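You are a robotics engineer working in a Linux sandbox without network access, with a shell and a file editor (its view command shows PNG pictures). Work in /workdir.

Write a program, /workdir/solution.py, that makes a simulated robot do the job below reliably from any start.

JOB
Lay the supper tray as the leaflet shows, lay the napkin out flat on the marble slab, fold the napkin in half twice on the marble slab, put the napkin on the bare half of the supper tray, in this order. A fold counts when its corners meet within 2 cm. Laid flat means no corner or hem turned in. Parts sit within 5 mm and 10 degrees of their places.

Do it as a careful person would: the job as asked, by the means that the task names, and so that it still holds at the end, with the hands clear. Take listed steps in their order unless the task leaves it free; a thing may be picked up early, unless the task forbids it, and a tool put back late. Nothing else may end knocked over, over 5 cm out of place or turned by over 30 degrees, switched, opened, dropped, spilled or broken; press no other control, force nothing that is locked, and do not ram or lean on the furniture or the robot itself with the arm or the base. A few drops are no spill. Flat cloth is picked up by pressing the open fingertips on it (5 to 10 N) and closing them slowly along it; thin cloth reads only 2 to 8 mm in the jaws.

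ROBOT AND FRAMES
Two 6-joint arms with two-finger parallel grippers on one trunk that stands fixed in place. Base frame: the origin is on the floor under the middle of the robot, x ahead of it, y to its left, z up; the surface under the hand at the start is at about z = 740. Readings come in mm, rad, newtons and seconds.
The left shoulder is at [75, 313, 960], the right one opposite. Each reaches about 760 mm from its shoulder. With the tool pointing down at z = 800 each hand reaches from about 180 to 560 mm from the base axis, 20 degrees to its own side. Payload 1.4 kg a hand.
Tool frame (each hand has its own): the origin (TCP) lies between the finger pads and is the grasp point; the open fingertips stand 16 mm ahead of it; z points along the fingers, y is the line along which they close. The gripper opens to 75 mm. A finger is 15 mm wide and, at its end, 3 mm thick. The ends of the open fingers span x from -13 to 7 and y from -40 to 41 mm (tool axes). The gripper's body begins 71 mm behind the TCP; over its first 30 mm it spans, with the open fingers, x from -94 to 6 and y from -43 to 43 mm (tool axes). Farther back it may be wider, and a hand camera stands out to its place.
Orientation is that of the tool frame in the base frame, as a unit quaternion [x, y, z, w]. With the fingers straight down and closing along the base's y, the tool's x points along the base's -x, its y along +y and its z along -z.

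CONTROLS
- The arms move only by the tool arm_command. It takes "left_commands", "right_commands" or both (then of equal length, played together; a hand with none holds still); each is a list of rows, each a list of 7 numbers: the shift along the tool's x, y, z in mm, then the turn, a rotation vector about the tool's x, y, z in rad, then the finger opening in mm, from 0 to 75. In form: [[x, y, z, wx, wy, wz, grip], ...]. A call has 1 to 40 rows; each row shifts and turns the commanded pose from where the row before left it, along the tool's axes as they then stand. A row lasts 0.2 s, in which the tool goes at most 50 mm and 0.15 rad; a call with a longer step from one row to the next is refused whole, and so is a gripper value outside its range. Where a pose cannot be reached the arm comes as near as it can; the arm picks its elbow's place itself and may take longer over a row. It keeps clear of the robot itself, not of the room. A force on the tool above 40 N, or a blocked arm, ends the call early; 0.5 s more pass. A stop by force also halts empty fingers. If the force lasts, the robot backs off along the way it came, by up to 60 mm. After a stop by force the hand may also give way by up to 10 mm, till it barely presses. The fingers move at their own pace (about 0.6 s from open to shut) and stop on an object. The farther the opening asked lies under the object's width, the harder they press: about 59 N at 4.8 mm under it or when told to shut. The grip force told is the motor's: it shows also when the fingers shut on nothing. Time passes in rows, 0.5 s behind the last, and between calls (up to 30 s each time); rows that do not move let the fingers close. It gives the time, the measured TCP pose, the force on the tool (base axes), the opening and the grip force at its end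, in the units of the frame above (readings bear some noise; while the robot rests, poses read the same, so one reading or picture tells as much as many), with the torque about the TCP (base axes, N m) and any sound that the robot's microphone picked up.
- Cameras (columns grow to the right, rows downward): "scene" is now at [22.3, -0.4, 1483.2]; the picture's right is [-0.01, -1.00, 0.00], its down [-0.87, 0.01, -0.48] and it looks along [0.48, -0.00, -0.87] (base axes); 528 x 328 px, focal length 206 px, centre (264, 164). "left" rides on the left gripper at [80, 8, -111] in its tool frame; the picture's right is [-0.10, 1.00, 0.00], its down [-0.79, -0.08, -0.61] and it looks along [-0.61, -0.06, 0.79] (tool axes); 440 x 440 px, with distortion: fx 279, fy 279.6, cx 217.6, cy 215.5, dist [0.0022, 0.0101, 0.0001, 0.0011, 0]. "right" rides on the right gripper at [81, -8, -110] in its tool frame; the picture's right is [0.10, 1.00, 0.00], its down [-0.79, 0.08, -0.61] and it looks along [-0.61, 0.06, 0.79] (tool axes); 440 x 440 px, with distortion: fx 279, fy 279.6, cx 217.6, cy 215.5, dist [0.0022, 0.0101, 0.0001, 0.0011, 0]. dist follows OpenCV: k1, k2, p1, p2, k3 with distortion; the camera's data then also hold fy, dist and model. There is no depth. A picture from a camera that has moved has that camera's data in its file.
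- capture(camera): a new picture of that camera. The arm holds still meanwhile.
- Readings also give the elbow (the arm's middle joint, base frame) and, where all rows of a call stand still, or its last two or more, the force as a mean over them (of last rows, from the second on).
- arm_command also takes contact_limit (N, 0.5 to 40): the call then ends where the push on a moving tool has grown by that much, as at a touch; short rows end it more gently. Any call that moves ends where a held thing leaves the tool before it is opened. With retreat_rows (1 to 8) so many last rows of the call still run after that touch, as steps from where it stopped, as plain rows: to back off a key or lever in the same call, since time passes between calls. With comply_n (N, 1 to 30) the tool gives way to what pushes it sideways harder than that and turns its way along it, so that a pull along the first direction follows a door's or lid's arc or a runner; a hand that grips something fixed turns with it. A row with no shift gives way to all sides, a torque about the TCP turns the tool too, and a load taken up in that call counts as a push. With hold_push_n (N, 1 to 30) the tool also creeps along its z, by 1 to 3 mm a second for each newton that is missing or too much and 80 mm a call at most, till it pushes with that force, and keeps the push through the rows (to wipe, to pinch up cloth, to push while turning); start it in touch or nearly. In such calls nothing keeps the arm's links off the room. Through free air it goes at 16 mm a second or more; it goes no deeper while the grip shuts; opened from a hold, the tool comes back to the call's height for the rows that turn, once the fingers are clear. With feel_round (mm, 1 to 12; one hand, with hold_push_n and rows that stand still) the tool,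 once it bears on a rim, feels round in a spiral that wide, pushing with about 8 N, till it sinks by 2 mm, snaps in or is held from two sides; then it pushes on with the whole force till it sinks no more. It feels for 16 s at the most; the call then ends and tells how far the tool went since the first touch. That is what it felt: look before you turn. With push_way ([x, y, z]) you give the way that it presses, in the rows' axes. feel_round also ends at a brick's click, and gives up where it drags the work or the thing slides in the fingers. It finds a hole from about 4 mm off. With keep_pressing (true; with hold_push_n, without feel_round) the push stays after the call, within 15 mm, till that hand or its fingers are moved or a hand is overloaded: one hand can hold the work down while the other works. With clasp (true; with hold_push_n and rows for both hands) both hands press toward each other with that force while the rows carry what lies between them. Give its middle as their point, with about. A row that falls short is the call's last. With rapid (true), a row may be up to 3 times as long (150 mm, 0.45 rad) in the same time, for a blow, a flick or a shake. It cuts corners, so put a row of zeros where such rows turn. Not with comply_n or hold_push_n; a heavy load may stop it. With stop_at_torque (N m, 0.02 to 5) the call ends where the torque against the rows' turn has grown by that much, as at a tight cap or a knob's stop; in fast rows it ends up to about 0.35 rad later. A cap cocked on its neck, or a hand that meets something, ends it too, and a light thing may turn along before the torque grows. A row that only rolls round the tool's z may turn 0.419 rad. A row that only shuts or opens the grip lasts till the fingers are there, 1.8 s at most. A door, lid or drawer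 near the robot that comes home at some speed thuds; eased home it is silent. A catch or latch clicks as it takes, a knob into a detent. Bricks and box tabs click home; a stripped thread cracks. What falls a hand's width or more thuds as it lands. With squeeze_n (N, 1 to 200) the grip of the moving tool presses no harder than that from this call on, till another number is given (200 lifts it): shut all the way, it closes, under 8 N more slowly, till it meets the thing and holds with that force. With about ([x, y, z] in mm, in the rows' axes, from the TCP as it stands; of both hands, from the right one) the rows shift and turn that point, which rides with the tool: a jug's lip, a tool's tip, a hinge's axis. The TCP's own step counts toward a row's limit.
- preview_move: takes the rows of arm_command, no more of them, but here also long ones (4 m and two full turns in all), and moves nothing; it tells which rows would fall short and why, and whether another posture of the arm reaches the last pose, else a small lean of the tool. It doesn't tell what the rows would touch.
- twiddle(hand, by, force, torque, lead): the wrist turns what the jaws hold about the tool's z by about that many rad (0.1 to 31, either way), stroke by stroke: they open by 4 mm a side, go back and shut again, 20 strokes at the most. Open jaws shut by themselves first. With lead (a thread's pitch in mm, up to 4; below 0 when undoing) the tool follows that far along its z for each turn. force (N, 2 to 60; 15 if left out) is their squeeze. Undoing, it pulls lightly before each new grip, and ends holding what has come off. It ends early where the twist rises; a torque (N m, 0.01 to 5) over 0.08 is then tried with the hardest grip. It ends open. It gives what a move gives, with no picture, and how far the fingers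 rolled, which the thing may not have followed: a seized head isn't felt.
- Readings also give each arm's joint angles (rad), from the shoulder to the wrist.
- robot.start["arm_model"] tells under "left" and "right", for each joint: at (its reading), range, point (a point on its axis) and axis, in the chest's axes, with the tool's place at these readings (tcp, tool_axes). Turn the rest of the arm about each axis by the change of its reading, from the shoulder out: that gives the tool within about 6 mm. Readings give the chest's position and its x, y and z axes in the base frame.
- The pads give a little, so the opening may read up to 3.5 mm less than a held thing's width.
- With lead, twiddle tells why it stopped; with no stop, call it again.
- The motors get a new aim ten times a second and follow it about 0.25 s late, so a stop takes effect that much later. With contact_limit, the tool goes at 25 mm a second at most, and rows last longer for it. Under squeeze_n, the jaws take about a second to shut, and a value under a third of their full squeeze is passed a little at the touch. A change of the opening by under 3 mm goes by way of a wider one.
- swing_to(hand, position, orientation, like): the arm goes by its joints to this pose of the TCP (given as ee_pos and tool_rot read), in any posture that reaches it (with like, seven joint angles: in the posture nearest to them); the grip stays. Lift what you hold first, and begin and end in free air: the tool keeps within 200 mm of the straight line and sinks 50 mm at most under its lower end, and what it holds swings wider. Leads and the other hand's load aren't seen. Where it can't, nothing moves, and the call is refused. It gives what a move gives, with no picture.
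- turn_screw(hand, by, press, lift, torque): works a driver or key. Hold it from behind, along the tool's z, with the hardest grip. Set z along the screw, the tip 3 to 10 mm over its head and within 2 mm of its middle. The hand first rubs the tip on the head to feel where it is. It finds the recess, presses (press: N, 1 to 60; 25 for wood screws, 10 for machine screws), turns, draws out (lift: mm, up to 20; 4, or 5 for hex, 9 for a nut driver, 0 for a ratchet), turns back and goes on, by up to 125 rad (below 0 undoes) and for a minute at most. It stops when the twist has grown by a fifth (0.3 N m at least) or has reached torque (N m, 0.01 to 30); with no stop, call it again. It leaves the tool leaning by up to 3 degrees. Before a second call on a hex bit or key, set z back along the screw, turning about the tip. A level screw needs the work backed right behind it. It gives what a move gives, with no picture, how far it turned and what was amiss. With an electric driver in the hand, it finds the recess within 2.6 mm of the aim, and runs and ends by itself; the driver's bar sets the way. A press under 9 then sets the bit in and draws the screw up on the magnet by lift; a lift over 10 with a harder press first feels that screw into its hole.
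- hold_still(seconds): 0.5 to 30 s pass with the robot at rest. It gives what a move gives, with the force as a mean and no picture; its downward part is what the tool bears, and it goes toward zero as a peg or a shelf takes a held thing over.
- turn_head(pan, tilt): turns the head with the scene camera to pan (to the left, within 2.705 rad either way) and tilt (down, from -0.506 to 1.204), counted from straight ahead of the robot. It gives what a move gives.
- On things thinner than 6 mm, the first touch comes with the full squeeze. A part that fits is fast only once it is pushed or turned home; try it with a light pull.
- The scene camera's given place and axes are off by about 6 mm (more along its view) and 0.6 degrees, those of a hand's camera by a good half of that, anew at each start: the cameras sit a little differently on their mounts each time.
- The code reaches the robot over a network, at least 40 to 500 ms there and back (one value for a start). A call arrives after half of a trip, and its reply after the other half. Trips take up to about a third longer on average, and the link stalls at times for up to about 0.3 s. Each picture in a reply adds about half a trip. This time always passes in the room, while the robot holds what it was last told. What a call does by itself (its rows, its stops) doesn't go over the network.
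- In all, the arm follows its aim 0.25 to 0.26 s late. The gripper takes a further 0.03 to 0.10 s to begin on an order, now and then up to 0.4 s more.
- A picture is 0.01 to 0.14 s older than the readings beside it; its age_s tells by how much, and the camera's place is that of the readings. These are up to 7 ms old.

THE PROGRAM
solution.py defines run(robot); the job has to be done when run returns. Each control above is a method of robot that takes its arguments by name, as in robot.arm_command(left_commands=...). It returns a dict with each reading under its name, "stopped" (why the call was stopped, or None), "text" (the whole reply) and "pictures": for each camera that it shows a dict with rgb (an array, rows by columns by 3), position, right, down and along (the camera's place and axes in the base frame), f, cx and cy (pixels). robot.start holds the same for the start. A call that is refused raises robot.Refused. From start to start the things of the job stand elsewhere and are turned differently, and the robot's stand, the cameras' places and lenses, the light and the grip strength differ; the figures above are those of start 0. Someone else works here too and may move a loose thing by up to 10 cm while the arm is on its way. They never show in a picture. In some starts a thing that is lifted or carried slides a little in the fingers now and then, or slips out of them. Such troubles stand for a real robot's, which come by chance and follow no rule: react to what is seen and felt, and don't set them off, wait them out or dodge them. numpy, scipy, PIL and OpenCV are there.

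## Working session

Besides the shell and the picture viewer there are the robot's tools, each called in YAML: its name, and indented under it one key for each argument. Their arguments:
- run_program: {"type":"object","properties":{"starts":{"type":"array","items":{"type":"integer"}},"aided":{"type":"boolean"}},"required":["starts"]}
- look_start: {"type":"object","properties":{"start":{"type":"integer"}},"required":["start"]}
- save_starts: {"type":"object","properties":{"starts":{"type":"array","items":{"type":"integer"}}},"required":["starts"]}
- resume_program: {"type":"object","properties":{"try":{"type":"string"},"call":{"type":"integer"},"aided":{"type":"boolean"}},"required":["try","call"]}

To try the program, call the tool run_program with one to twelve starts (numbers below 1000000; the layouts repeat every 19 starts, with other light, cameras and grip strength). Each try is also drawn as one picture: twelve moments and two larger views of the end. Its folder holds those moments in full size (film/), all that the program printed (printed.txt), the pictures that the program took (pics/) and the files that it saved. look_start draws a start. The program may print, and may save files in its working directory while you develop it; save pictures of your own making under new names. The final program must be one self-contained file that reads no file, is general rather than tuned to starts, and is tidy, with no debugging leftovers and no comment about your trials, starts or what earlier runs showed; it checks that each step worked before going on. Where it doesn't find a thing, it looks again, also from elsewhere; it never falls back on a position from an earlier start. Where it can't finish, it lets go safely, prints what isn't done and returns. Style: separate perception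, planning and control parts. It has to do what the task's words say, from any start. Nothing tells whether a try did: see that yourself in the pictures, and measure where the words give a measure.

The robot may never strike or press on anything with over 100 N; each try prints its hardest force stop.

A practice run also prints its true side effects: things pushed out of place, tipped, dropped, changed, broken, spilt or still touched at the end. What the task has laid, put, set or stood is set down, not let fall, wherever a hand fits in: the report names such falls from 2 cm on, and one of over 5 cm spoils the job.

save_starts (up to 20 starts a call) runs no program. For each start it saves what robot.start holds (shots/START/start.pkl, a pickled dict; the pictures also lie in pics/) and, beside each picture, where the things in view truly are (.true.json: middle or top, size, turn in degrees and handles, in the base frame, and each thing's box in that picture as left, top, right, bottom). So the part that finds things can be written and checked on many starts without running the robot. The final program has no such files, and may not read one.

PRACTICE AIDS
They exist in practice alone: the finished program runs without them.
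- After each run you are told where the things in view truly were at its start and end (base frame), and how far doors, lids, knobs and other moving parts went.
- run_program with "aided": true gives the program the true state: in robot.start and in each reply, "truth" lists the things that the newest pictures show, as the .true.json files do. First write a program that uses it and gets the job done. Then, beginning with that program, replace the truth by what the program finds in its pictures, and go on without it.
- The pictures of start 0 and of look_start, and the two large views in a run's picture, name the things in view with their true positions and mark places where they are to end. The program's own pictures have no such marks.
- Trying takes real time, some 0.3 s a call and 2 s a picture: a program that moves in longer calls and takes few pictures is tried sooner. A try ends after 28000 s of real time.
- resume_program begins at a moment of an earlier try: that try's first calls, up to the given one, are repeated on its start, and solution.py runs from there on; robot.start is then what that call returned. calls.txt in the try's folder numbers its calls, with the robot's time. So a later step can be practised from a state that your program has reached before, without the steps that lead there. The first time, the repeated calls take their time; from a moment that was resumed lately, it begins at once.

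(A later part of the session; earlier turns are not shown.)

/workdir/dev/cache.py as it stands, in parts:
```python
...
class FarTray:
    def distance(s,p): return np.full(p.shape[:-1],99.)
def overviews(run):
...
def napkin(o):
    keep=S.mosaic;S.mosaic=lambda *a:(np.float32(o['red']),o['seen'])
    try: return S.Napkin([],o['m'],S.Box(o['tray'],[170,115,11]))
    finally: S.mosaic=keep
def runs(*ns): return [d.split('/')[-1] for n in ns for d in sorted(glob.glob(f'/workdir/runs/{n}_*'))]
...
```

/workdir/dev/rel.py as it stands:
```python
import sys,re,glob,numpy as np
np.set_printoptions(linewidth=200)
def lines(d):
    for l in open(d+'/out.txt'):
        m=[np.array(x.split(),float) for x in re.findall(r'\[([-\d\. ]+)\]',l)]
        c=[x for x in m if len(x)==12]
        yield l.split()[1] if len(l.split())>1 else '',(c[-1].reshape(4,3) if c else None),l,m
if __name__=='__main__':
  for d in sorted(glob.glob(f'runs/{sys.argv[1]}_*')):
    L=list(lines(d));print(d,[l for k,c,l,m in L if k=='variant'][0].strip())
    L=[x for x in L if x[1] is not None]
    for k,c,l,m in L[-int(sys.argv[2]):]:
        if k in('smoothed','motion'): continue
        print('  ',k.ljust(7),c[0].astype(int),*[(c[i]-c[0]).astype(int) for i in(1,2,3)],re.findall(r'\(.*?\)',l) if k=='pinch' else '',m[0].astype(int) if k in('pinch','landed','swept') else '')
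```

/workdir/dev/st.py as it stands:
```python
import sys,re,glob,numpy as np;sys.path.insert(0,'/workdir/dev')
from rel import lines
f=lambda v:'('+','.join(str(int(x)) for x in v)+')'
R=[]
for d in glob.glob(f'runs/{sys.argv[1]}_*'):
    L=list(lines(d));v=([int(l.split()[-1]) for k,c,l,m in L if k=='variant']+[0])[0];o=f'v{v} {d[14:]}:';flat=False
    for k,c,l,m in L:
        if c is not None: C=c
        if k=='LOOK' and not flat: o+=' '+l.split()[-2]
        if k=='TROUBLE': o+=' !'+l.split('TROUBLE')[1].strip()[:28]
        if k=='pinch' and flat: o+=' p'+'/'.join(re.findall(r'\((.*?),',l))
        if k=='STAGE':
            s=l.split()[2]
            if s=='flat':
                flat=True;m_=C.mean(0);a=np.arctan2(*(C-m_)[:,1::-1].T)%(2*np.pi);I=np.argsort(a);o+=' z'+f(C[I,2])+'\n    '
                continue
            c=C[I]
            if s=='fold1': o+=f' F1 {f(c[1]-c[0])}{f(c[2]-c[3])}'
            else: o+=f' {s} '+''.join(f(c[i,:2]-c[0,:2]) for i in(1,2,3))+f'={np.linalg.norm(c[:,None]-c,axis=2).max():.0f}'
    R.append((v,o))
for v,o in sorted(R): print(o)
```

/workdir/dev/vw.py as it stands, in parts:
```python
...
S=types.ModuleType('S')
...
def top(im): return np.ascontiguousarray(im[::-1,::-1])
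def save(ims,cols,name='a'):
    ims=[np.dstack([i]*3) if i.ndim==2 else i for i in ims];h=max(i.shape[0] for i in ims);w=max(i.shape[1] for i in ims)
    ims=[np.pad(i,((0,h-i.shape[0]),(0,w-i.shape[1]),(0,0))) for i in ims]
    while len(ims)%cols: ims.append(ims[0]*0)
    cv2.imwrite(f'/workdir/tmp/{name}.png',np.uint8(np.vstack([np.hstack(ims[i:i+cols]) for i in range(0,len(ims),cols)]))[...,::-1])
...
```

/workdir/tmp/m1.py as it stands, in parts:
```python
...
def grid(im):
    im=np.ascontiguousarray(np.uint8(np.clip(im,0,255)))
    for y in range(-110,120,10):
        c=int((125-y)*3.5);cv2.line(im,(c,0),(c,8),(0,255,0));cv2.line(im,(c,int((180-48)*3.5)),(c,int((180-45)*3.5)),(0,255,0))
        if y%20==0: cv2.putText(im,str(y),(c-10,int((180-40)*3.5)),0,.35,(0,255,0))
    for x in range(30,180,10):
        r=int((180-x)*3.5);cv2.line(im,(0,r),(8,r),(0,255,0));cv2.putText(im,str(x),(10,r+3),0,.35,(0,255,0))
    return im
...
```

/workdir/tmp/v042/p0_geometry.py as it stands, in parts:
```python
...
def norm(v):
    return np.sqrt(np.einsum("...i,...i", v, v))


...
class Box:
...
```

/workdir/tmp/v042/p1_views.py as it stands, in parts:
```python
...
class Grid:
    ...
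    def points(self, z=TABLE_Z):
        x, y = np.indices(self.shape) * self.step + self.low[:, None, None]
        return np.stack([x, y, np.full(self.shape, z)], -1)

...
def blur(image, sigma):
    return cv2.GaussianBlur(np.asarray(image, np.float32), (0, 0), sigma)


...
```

View /workdir/tmp/a.png

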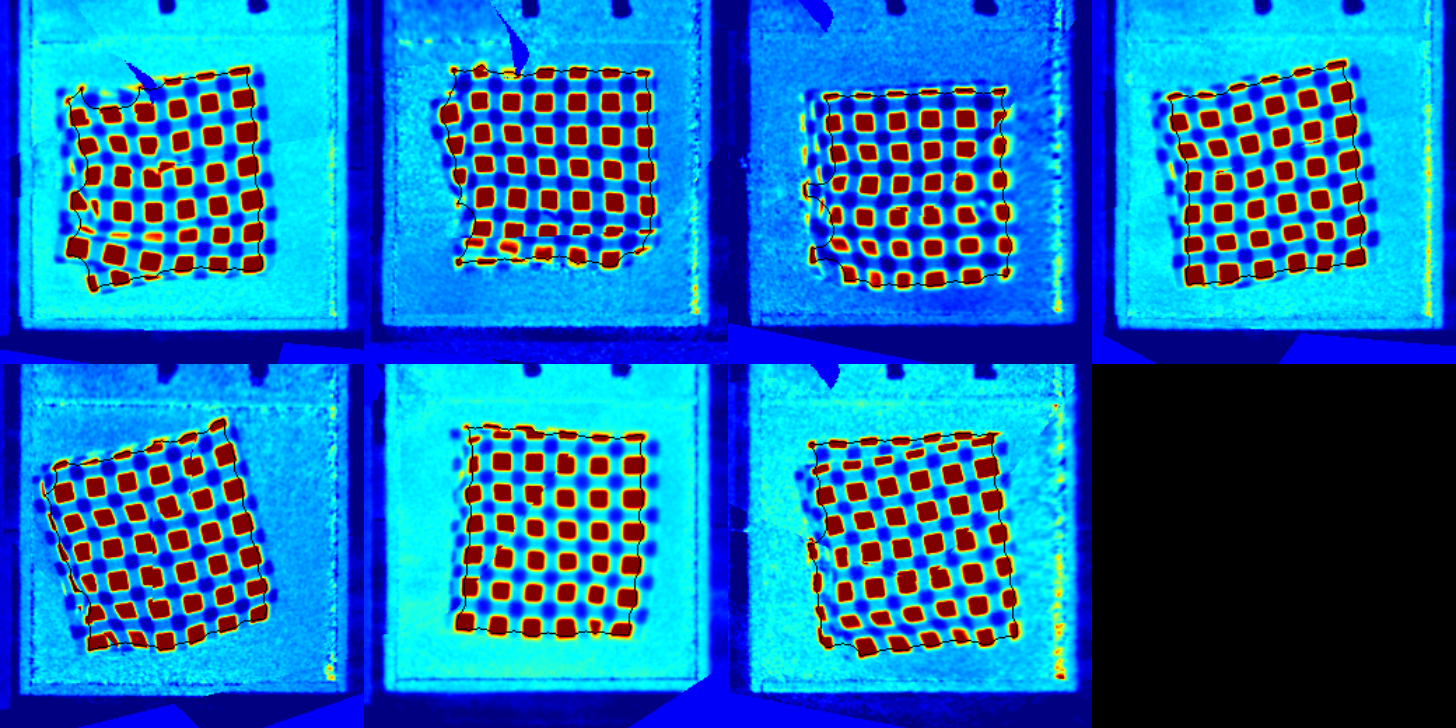

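```bash
cd /workdir/dev; sed -n 100,127p p1_views.py; cat > /tmp/a.py <<'E'
import sys;sys.path.insert(0,'/workdir/dev')
from cache import *
ims=[]
for r in runs('044','042'):
    O=[o for o in overviews(r) if o['stage']=='tray']
    if not O: continue
    o=O[-1];red=np.float32(o['red']);L=np.log(S.blur(cv2.imdecode(o['rgb'],1),.7)+6);w=L@[1,0,-1]
    f=[o for o in overviews(r) if o['stage']=='fold1'][0];Lf=np.log(S.blur(cv2.imdecode(f['rgb'],1),.7)+6);m=f['seen']&(np.abs(f['red'])<.1);m[:100]=m[420:]=m[:,:70]=m[:,450:]=0;w0=np.percentile((Lf@[1,0,-1])[m],40);r0=np.median(np.float32(f['red'])[m])
    N=napkin(o);P=N.grid.points(748);d=S.norm((P-N.middle)[...,:2]);red=red-r0;w=w-w0
    pink=(d<60)&(red>.12)&(red<.28);tr=(S.Box(o['tray'],[160,105,11]).distance(P)<0)&(d>105)&(red>.1)&o['seen']
    v=w-red;print(r,np.percentile(v[pink],[5,50,95]).round(2),np.percentile(v[tr],[2,10,50]).round(2))
    ims.append(top(cv2.applyColorMap(np.uint8(np.clip(v[140:380,140:380]*300,0,255)),cv2.COLORMAP_JET)[...,::-1]))
save(ims[:12],6)
E
python3 /tmp/a.py
```

```text
        shares["brown"] += shares["tray"] * np.clip(1 - 3 * cv2.blur(shares["tray"], (91, 91)), 0, 0.8)    # unless it is the tray
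        return shares

    @cached_property
    def clear(self):
        return self.free(4)

    def free(self, margin=2):
        """1 where the picture shows something else than the own gripper."""
        mask = np.zeros(self.rgb.shape[:2], np.uint8)
        for hull in hand_hulls(self.opening):
            pixels = self.project(hull @ self.tool[1].T + self.tool[0])
            cv2.fillConvexPoly(mask, cv2.convexHull(np.int32(np.round(pixels))), 1)
        return 1 - cv2.dilate(mask, disc(margin))


def mosaic(views, points, layer):
    """A layer's values at the points, each from the view that sees it best, and which points are seen at all."""
    values, best = 0.0, np.zeros(points.shape[:-1])
    for view in views:
        pixels, rays = view.project(points), view.place - points
        merit = (sample(np.float32(view.free(8)), pixels) > 0.99) * rays[..., 2] ** 2 / norm(rays) ** 3
        more = sample(layer(view), pixels)
        values = np.where((merit > best).reshape(best.shape + (1,) * (more.ndim - best.ndim)), more, values)
        best = np.maximum(best, merit)
    return values, best > 0


044_start211 [0.03 0.1  0.16] [0.23 0.35 0.6 ]
044_start216 [0.05 0.09 0.14] [0.18 0.24 0.58]
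044_start217 [0.04 0.1  0.15] [0.36 0.43 0.62]
044_start230 [0.03 0.1  0.24] [0.37 0.45 0.68]
044_start231 [0.02 0.09 0.18] [0.34 0.45 0.73]
044_start235 [0.01 0.06 0.13] [0.32 0.43 0.61]
044_start236 [0.02 0.05 0.1 ] [0.33 0.42 0.64]
044_start254 [0.05 0.09 0.14] [0.18 0.24 0.53]
044_start255 [0.06 0.11 0.18] [0.32 0.47 0.8 ]
044_start273 [0.07 0.11 0.17] [0.3  0.39 0.61]
044_start274 [0.   0.09 0.15] [0.36 0.46 0.66]
042_start114 [-0.06  0.04  0.26] [-0.77  0.27  0.55]
042_start115 [0.01 0.05 0.12] [0.1  0.36 0.58]
042_start118 [0.08 0.12 0.18] [-0.77  0.21  0.47]
042_start119 [0.03 0.07 0.16] [-0.25  0.21  0.53]
042_start120 [-0.    0.05  0.16] [-0.85  0.19  0.52]
042_start123 [0.03 0.11 0.19] [-0.82  0.28  0.54]
042_start126 [0.04 0.08 0.16] [-0.32  0.27  0.56]
042_start129 [0.03 0.07 0.13] [-0.87  0.12  0.45]
042_start130 [0.01 0.1  0.22] [-0.48  0.22  0.52]
042_start132 [0.03 0.1  0.21] [-0.99  0.1   0.67]
```

View /workdir/tmp/a.png

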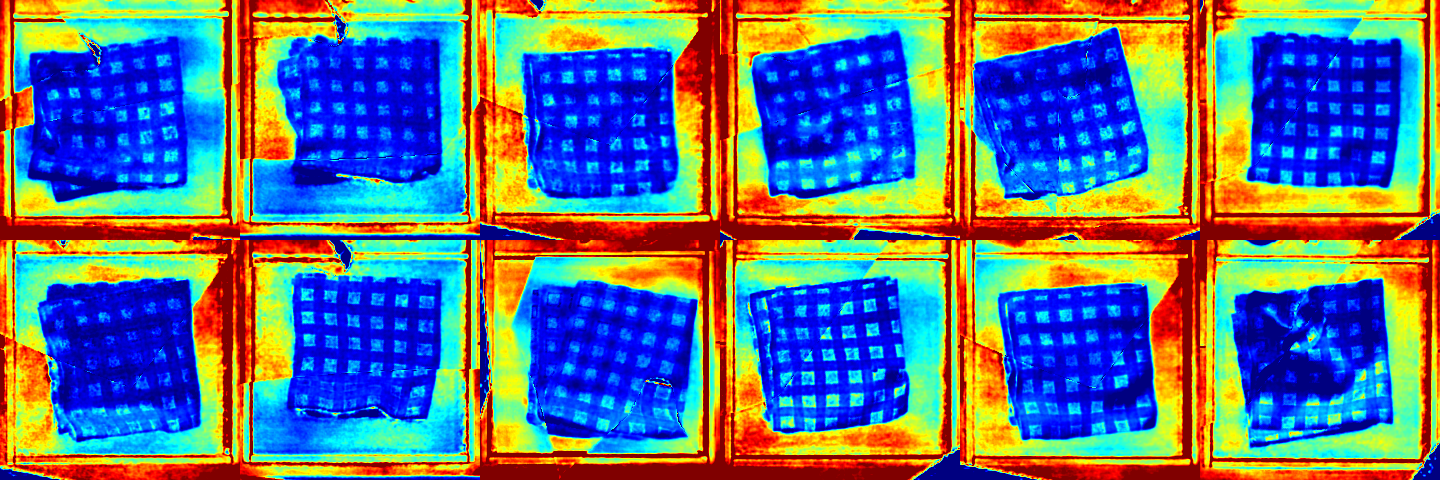

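```bash
cd /workdir; for n in 035 036 042 043; do python3 dev/st.py $n | grep -v "^v" | sed 's/ironed.*p/p/' | cut -c1-130; done
```

```text
     p1.7/1.9 F1 (-5,3,1)(-11,5,12) F1 (-4,3,1)(8,6,10) p2.3 fold2 (-5,-2)(44,-102)(24,-123)=126 p2.9 tray (-4,-1)(43,-37)(46,-64)
     p1.8/2.2 F1 (-82,-4,9)(-23,9,-8) F1 (-85,-3,5)(-5,11,-6) p1.8 fold2 (-87,-4)(-29,-48)(-1,-142)=163 p2.2 tray (-79,-34)(-8,-56
     p1.8/1.8 F1 (-20,11,-1)(2,6,-3) F1 (-21,12,-1)(2,5,-4) p1.5 fold2 (-21,10)(-10,-20)(19,-179)=193 p2.4 tray (-22,-7)(-7,-38)(8
     p1.8/2.2 F1 (-12,4,0)(-3,5,6) F1 (-12,4,0)(6,6,1) p2.2 fold2 (-12,3)(-5,2)(-4,-6)=12 p2.6 tray (-15,2)(-7,2)(-3,-11)=18
     p1.6/1.8 F1 (-18,-13,28)(-24,9,3) F1 (6,1,0)(31,9,3) p2.3 fold2 (5,2)(21,-20)(-14,-20)=36 p3.0 tray (2,2)(8,-20)(-25,-23)=37
     p2.2/1.9 F1 (0,-1,10)(26,2,-1) F1 (9,4,-1)(25,1,-1) p1.7 fold2 (10,4)(8,0)(32,-180)=185 p3.2 tray (8,-3)(5,-7)(91,-149)=175
     p1.8/1.8 F1 (-7,1,1)(-3,-3,-1) F1 (-12,-1,1)(-4,-4,-1) p1.3 fold2 (-10,-2)(-23,-17)(37,-214)=217 p2.6 tray (-13,-5)(-21,-24)(
     p2.2/1.6 F1 (27,-1,-9)(2,-9,3) F1 (38,3,7)(1,-8,0) p1.8 fold2 (38,2)(9,-1)(49,-191)=197 !stroke the napkin can't be r !stroke
     p1.8/1.9 F1 (-5,5,2)(-6,1,10) F1 (-5,4,0)(4,0,7) p1.8 fold2 (-6,4)(-7,-12)(-19,-10)=22 p2.1 tray (-3,3)(-6,-15)(-9,-10)=18
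     p1.7/1.7 F1 (-1,3,1)(4,-5,7) F1 (-2,1,1)(2,-2,2) p2.3 fold2 (-2,0)(13,-19)(6,-27)=28 p2.1 tray (-5,0)(13,-24)(6,-39)=41
     p1.8/1.8 F1 (-2,6,0)(7,0,3) F1 (-4,6,0)(13,4,-1) p1.8 fold2 (-4,6)(-8,-4)(9,-205)=211 p2.1 tray (-7,3)(-11,-12)(40,-157)=167
     p1.6/1.6 F1 (-5,10,0)(8,8,-13) F1 (-6,8,0)(10,10,-11) p2.5 fold2 (-6,7)(0,28)(-32,-56)=91 p2.8 tray (-5,6)(10,24)(-45,-57)=98
     p1.7/1.7 F1 (-8,6,-1)(-5,1,3) F1 (-14,2,-1)(-4,0,3) p2.6 fold2 (-14,2)(-21,29)(-10,9)=36 p3.5 tray (-16,-4)(-28,20)(-10,-2)=3
     p1.5/1.5
     p1.8/1.8 F1 (-19,15,3)(2,7,4) F1 (-18,14,2)(6,5,2) p8.0 fold2 (-19,13)(8,12)(1,-1)=27 p2.8 tray (-23,3)(2,3)(4,-1)=27
     p1.4/1.7 F1 (-27,4,3)(8,-8,4) F1 (-28,1,-4)(18,-6,3) p3.9 fold2 (-28,-1)(6,12)(-6,3)=41 p2.0 tray (-30,-6)(2,15)(-4,-4)=38
     p1.6/1.9 F1 (-1,4,2)(-17,13,21) F1 (-2,3,1)(-12,21,21) p3.4 fold2 (-2,3)(7,4)(-38,-73)=90 p2.5 tray (-2,1)(8,-2)(-46,-71)=89
     p1.9/1.9 F1 (-8,4,1)(4,0,3) F1 (-9,2,0)(0,3,-1) p3.0 fold2 (-8,1)(5,-1)(2,-4)=13 p2.2 tray (-7,2)(4,-4)(5,-3)=13
     p1.7/1.7 F1 (0,6,1)(-7,0,6) F1 (-1,6,1)(5,3,2) p2.9 fold2 (-1,5)(-12,15)(-21,11)=29 p2.3 tray (-1,3)(-12,14)(-11,12)=21
     p1.6/1.8 F1 (-3,5,1)(-12,-4,11) F1 (-2,4,1)(8,7,4) p2.7 fold2 (-2,3)(-20,26)(-23,14)=33 p2.3 tray (-2,4)(-17,24)(-14,16)=29
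     p1.9/1.6 F1 (-9,11,-1)(-8,5,-1) F1 (-14,8,0)(-4,5,1) p2.8 fold2 (-14,4)(-13,18)(-6,4)=23 p1.6 tray (-14,4)(-9,18)(2,3)=20
     !the fingers closed on nothin !the fingers closed on nothin p1.4/1.7 F1 (-19,8,-6)(-8,2,7) F1 (-21,4,-3)(-4,-1,4) p8.8 fold2 
     !the fingers closed on nothin !the fingers closed on nothin !the fingers closed on nothin p1.8/0.7 F1 (19,-22,9)(-209,113,9) 
     p1.6/2.0 F1 (1,10,0)(18,10,0) p3.1 fold2 (1,9)(0,9)(-21,9)=27 p3.0 tray (0,7)(0,7)(-10,8)=16
     !a hand was stopped ['stopped p1.6/1.6 F1 (-18,12,0)(4,5,-2) p2.3 fold2 (-18,10)(-1,9)(-22,-70)=89 p2.7 tray (-19,3)(4,-18)(-
     p1.9/1.5 F1 (-10,0,-2)(-5,-3,-2) p2.5 fold2 (-11,1)(-11,-1)(-8,-2)=20 p7.1 tray (-10,1)(-9,-2)(-9,-16)=19
     p1.6/1.9 F1 (-9,14,0)(13,10,7) p1.9 fold2 (-9,10)(-28,9)(-34,-3)=36 p1.9 tray (-9,10)(-20,11)(-19,-1)=23
     p1.7/1.7 F1 (-7,13,0)(9,8,10) p2.3 fold2 (-9,12)(-11,12)(-16,-7)=23 p2.3 tray (-9,10)(-7,10)(-5,-8)=19
     p1.9/1.9 F1 (-3,3,1)(-1,6,7) p3.5 fold2 (-2,3)(-3,6)(-1,2)=7 p8.3 tray (-2,1)(-2,2)(2,-10)=13
     p1.7/1.3 F1 (-2,6,0)(0,10,-5) p2.3 fold2 (-2,5)(2,4)(-9,3)=15 p2.5 tray (-3,1)(6,0)(-1,-12)=14
     p1.7/1.6 F1 (-13,8,-4)(1,0,3) p2.0 fold2 (-14,7)(-3,8)(3,-3)=20 p2.4 tray (-14,6)(1,4)(8,-6)=25
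     p1.7/2.0 F1 (-5,10,0)(30,18,4) p2.6 fold2 (-7,10)(6,-10)(-29,-1)=41 p3.0 tray (-7,12)(15,-8)(-13,3)=32
     p1.6/8.1 F1 (9,-9,-6)(2,-6,4) p2.2 fold2 (11,-11)(15,-2)(-56,-77)=104 p3.8 tray (9,-14)(12,-10)(-58,-97)=113
     p1.8/1.8 F1 (-4,1,8)(9,-2,6) p2.5 fold2 (-2,-4)(-16,-23)(-19,-26)=45 p2.0 tray (0,-3)(-11,17)(4,5)=28
     p1.8/1.9 F1 (-2,18,1)(24,11,0) p2.2 fold2 (-1,16)(5,7)(-17,-1)=26 p1.9 tray (-9,8)(6,3)(-9,-7)=21
     p8.4/1.9 F1 (-239,-131,13)(20,31,-5) p1.6 !both layers came up [None, N p1.9/1.9 p1.9/1.9 p2.2/1.6 z(5,15,15,6)
     p1.6/2.2 F1 (1,4,1)(18,16,-3) p2.5 fold2 (0,4)(0,-11)(-20,-9)=32 p2.5 tray (0,4)(2,-8)(-7,4)=15
     p1.8/1.7 F1 (-1,19,0)(41,18,-11) p2.2 fold2 (-2,19)(9,0)(-25,4)=34 p2.5 tray (-7,16)(7,-3)(-24,-1)=31
     p1.6/1.9 F1 (-11,21,-3)(27,18,-7) p1.9 fold2 (-12,20)(-1,-13)(-22,-3)=37 p2.4 tray (-15,17)(1,-20)(-14,-13)=41
     p1.8/1.8 F1 (6,0,0)(10,3,7) p3.5 fold2 (7,-1)(4,2)(1,-7)=19 p2.9 tray (5,-1)(5,3)(6,-6)=15
     p1.6/1.6 F1 (-2,3,1)(-2,-8,2) p2.2 fold2 (-2,-5)(-24,-34)(-19,-29)=54 p2.3 tray (-2,-5)(-19,32)(-3,6)=41
     p1.7/2.0 F1 (7,-3,0)(12,-5,7) p2.7 fold2 (7,-3)(16,1)(-3,-3)=20 p2.7 tray (6,-2)(18,2)(10,-1)=19
     p1.7/2.0 F1 (6,6,2)(17,29,-6) p1.4 !no two corners are within re !no two corners are within re !no two corners are within re 
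     !the fingers closed on nothin !the fingers closed on nothin !the fingers closed on nothin !the fingers closed on nothin p1.8 
     !a hand was stopped ['stopped p1.8/2.0 F1 (5,-5,6)(6,3,0) p8.0 fold2 (5,-5)(-11,3)(1,-196)=200 p2.2 tray (2,-4)(-14,-8)(104,-
     p1.9/1.4 F1 (-1,-11,8)(-7,-7,-1) p1.9 !no two corners are within re !no two corners are within re !no two corners are within 
     p8.6/1.9 F1 (-250,-111,3)(1,20,5) p1.9 p1.6/1.6 p2.4/8.6 p1.9/1.9 p2.2 p1.9/2.4 p1.9/2.2 p1.9/2.4 p1.9/1.9 !the fingers close
```

```bash
cd /workdir/dev; grep -n "class Tray" -A75 p2_things.py; sed -n 1,108p p4_planning.py; cat ed.py
```

```text
267:class Tray:
268-    """The tray's pose is that of the middle of its underside."""
269-
270-    def __init__(self, box, items):
271-        self.pose = at_height(box.middle, TABLE_Z), box.axes
272-        self.shape = [Oval("pale", at_height(item.seat, TRAY_FLOOR + RING_HEIGHT), (radius + 2 * side) * np.eye(3)[:2], side)
273-                      for item, radius in zip(items, (28.5, 23.5, 19.5)) for side in (-1, 1)]
274-        self.shape += [Block("pale", [2.2, 4, 3], items[-1].seat + [x, y, -2.7], step=2) for x in (-10, 10) for y in (-32, 32)]
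275-
276-    def refit(self, views, screens):
277-        """Renews the pose by the rings and rests; tells whether they are there."""
278-        pose, quality = fit_shape(self.shape, (at_height(self.pose[0], TABLE_Z), self.pose[1]), views,
279-                                  [8, 8, 1, 1e-4, 1e-4, 0.02], screens=screens, widths=(12, 6, 2.5, 1.2))
280-        self.pose = pose if quality > 0.2 else self.pose
281-        self.quality = quality  #D
282-        return quality > 0.2
283-
284-    def point(self, own):
285-        return self.pose[0] + self.pose[1] @ own
286-
287-    def seat(self, item):
288-        return compose(self.pose, (item.seat, np.eye(3) if item.stands else lying(np.pi / 2)))
289-
290-    def box(self, own=(0, 0, 11), half=(170, 115, 11)):
291-        return Box(self.point(own), half, self.pose[1])
292-
293-    def solids(self):
294-        rims = [self.box([166 * side, 0, 11], [4, 115, 11]) for side in (-1, 1)]
295-        rims += [self.box([0, 111 * side, 11], [170, 4, 11]) for side in (-1, 1)]
296-        rests = [self.box([64, y, 12], [12, 4, 12]) for y in (12, -52)]
297-        return rims + rests + [self.box([0, 0, 0], [170, 115, 5]), self.box([37, 0, 8], [3, 110, 8]),
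298-                               self.box([125, 0, 8], [28, 95, 6])]
299-
300-
301-class Table:
302-    """Where the tray, the slab, the serving board, the leaflet and the wall are."""
303-
304-    def __init__(self, views):
305-        def find(name, *search, **more):
306-            box, quality = find_plate(views, *search, **more)
307-            if quality < 0.15:
308-                raise Trouble(f"the {name} is not in view")
309-            return box
310-
311-        self.tray = find("tray", "tray", [170, 115, 11], [260, -330], [540, 130], TABLE_Z + 11, range(-10, 11, 5))
312-        beside = self.tray.middle
313-        self.slab = find("slab", "white", [200, 200, 0], beside + [-90, 290, 0], beside + [120, 450, 0], TABLE_Z, [-5, 0, 5])
314-        beside = self.slab.middle
315-        self.board = find("board", "pale", [135, 80, 5], beside + [-130, 180, 0], beside + [80, 440, 0], TABLE_Z + 5,
316-                          range(-30, 31, 5))
317-        self.leaflet = find("leaflet", "white", [148.5, 210, 1], beside + [240, -200, 0], beside + [420, 160, 0],
318-                            TABLE_Z + 133, range(-25, 26, 5), lean=-1.1)
319-        points = Grid(beside + [-50, 330, 0], beside + [280, 900, 0], 5).points()
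320-        wood, seen = mosaic(views, points, lambda view: view.shows["wood"])
321-        self.wall = Box(points[0, np.cumsum(((wood - 0.4) * seen).sum(0)).argmax()] + [0, 185, 0], [2000, 200, 2000])
322-        self.unknown = Box(self.tray.middle - [0, 830, 0], [600, 500, 160])     # other things stand beyond the tray
323-
324-    def solids(self):
325-        return [self.leaflet, self.wall, self.unknown, Box(self.board.middle - 3 * UP, self.board.half, self.board.axes)]


# ======================================================================================
# Planning: paths
# ======================================================================================

BODY = [Box([0, 0, 822], [175, 498, 56]), Box([0, 0, 1200], [45, 55, 400])]    # the robot's deck and mast, with a margin
ARM_GAP = 20.0      # the robot keeps its links this far apart


def clearance(middles, radii, solids):
    """Least distance from each set of balls to any of the solids."""
    return np.min([(solid.distance(middles) - radii).min(-1) for solid in solids] + [np.full(middles.shape[:-2], 99.0)], 0)


def gap_between(first, first_radii, second, second_radii):
    return (norm(first[..., :, None, :] - second[..., None, :, :]) - first_radii[:, None] - second_radii).min((-1, -2))


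def arm_clearance(model, q, opening, solids, load=None):
    """Room around the arm; only the fingers may come down to the table. Balls stand for the other arm."""
    rest, hand = slice(FINGER_BALLS.stop - 6, None), slice(FINGER_BALLS.stop - 6, HAND_BALLS.stop)
    middles, radii = model.balls(q, opening, true=False)
    own = gap_between(middles[..., hand, :], radii[hand], middles[..., UPPER_ARM_BALLS, :], radii[UPPER_ARM_BALLS])
    body = clearance(middles[..., :-2, :], radii[:-2], BODY + [s for s in solids if isinstance(s, Balls)])
    middles, radii = model.balls(q, opening)
    table = (middles[..., rest, 2] - radii[rest]).min(-1) - TABLE_Z
    around = clearance(middles[..., :-2, :], radii[:-2], [s for s in solids if not isinstance(s, Balls)])
    if load:
        place, axes = model.pose(q)
        carried = place[..., None, :] + load.middles @ np.swapaxes(axes, -1, -2)
        around = np.minimum(around, clearance(carried, load.radii, BODY + solids))
    return np.min([own - ARM_GAP + 5, body, table, around], 0)


def arm_solid(model, q, opening):
    middles, radii = model.balls(q, opening, true=False)
    return Balls(middles, radii + ARM_GAP - 5)


def pose_line(start, end, step):
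    """Poses along a straight line; the steps are measured at the fingertips."""
    tips = [place + axes @ TIPS for place, axes in (start, end)]
    spin = turn_vector(start[1].T @ end[1])
    count = int(max(norm(tips[1] - tips[0]), 150 * norm(spin)) / step) + 1
    share = np.arange(1, count + 1)[:, None] / count
    axes = start[1] @ turn(spin * share)
    return tips[0] + (tips[1] - tips[0]) * share - axes @ TIPS, axes


def straight_path(model, q, poses, step):
    path = [q]
    for pose in poses:
        more, good = model.solve(*pose_line(model.pose(path[-1]), pose, step), spare=0)
        if not good[-1] or good.mean() < 0.6:
            raise Trouble("a straight move is out of reach")
        path += list(more[good])
    return path[1:]


def joint_path(model, stops, step):
    path = []
    for start, end in zip(stops, stops[1:]):
        places, axes = model.pose(np.linspace(start, end, 6))
        spins = turn_vector(np.swapaxes(axes[:-1], 1, 2) @ axes[1:])
        length = 5 * max(norm(np.diff(places, axis=0)).max(), 330 * norm(spins).max())
        path += list(np.linspace(start, end, int(length / step) + 2)[1:])


def free_path(model, start, end, room, step, margin=12.0):
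    """A path that keeps the margin, by way of higher poses if need be. room(q) gives the clearance."""
    ends, axes = model.pose(np.array([start, end]))
    limits = room(np.array([start, end])) - 1.5

    def free(q):
        needed = (limits + 0.1 * norm(model.pose(q)[0][:, None] - ends)).min(1)
        return room(q) >= np.minimum(margin, needed)

    if limits[1] < -8:
        raise Trouble("the goal of a move is taken up")
    if free(joint_path(model, [start, end], 15)).all():
        return list(joint_path(model, [start, end], step))
    which, up, back = combinations([0, 1], [0, 40, 90, 150], [0, 50, 110])
    raised = ends[which] + np.outer(up, UP) - back[:, None] * way(model.kin.bearing(ends[which])), axes[which]
    bearing, radius, roll = combinations(np.radians(np.arange(-100, 101, 20)), [260, 360], [-1.3, 0, 1.3])
    high = at_height(model.kin.base + radius[:, None] * way(bearing), 970), tool_axes(bearing + roll)
    q, good = model.solve(*[np.concatenate(part) for part in zip(raised, high)])
    stops = np.vstack([start, end, q[good][free(q[good])]])
    lengths = np.abs((stops[:, None] - stops) * [1.3, 1.3, 1, 1, 1, 1]).max(-1) + 0.05
    checked = set()
    for _ in range(400):
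        before = dijkstra(lengths, indices=1, return_predecessors=True)[1]
        if before[0] < 0:
            break
        route = [0]
        while route[-1] != 1:
            route.append(before[route[-1]])
        for a, b in set(zip(route, route[1:])) - checked:
            if not free(joint_path(model, stops[[a, b]], 15)).all():
                lengths[a, b] = lengths[b, a] = 0
                break
            checked.add((a, b))
        else:
            return list(joint_path(model, stops[route], step))
    raise Trouble("no free path")


def sub(f,a,b,n=1):
    f='/workdir/dev/'+f;s=open(f).read();assert a in s,(f,a);open(f,'w').write(s.replace(a,b,n))
def cut(f,a,b,new):
    f='/workdir/dev/'+f;s=open(f).read();i=s.index(a);j=s.index(b,i) if b else len(s);open(f,'w').write(s[:i]+new+s[j:])
```

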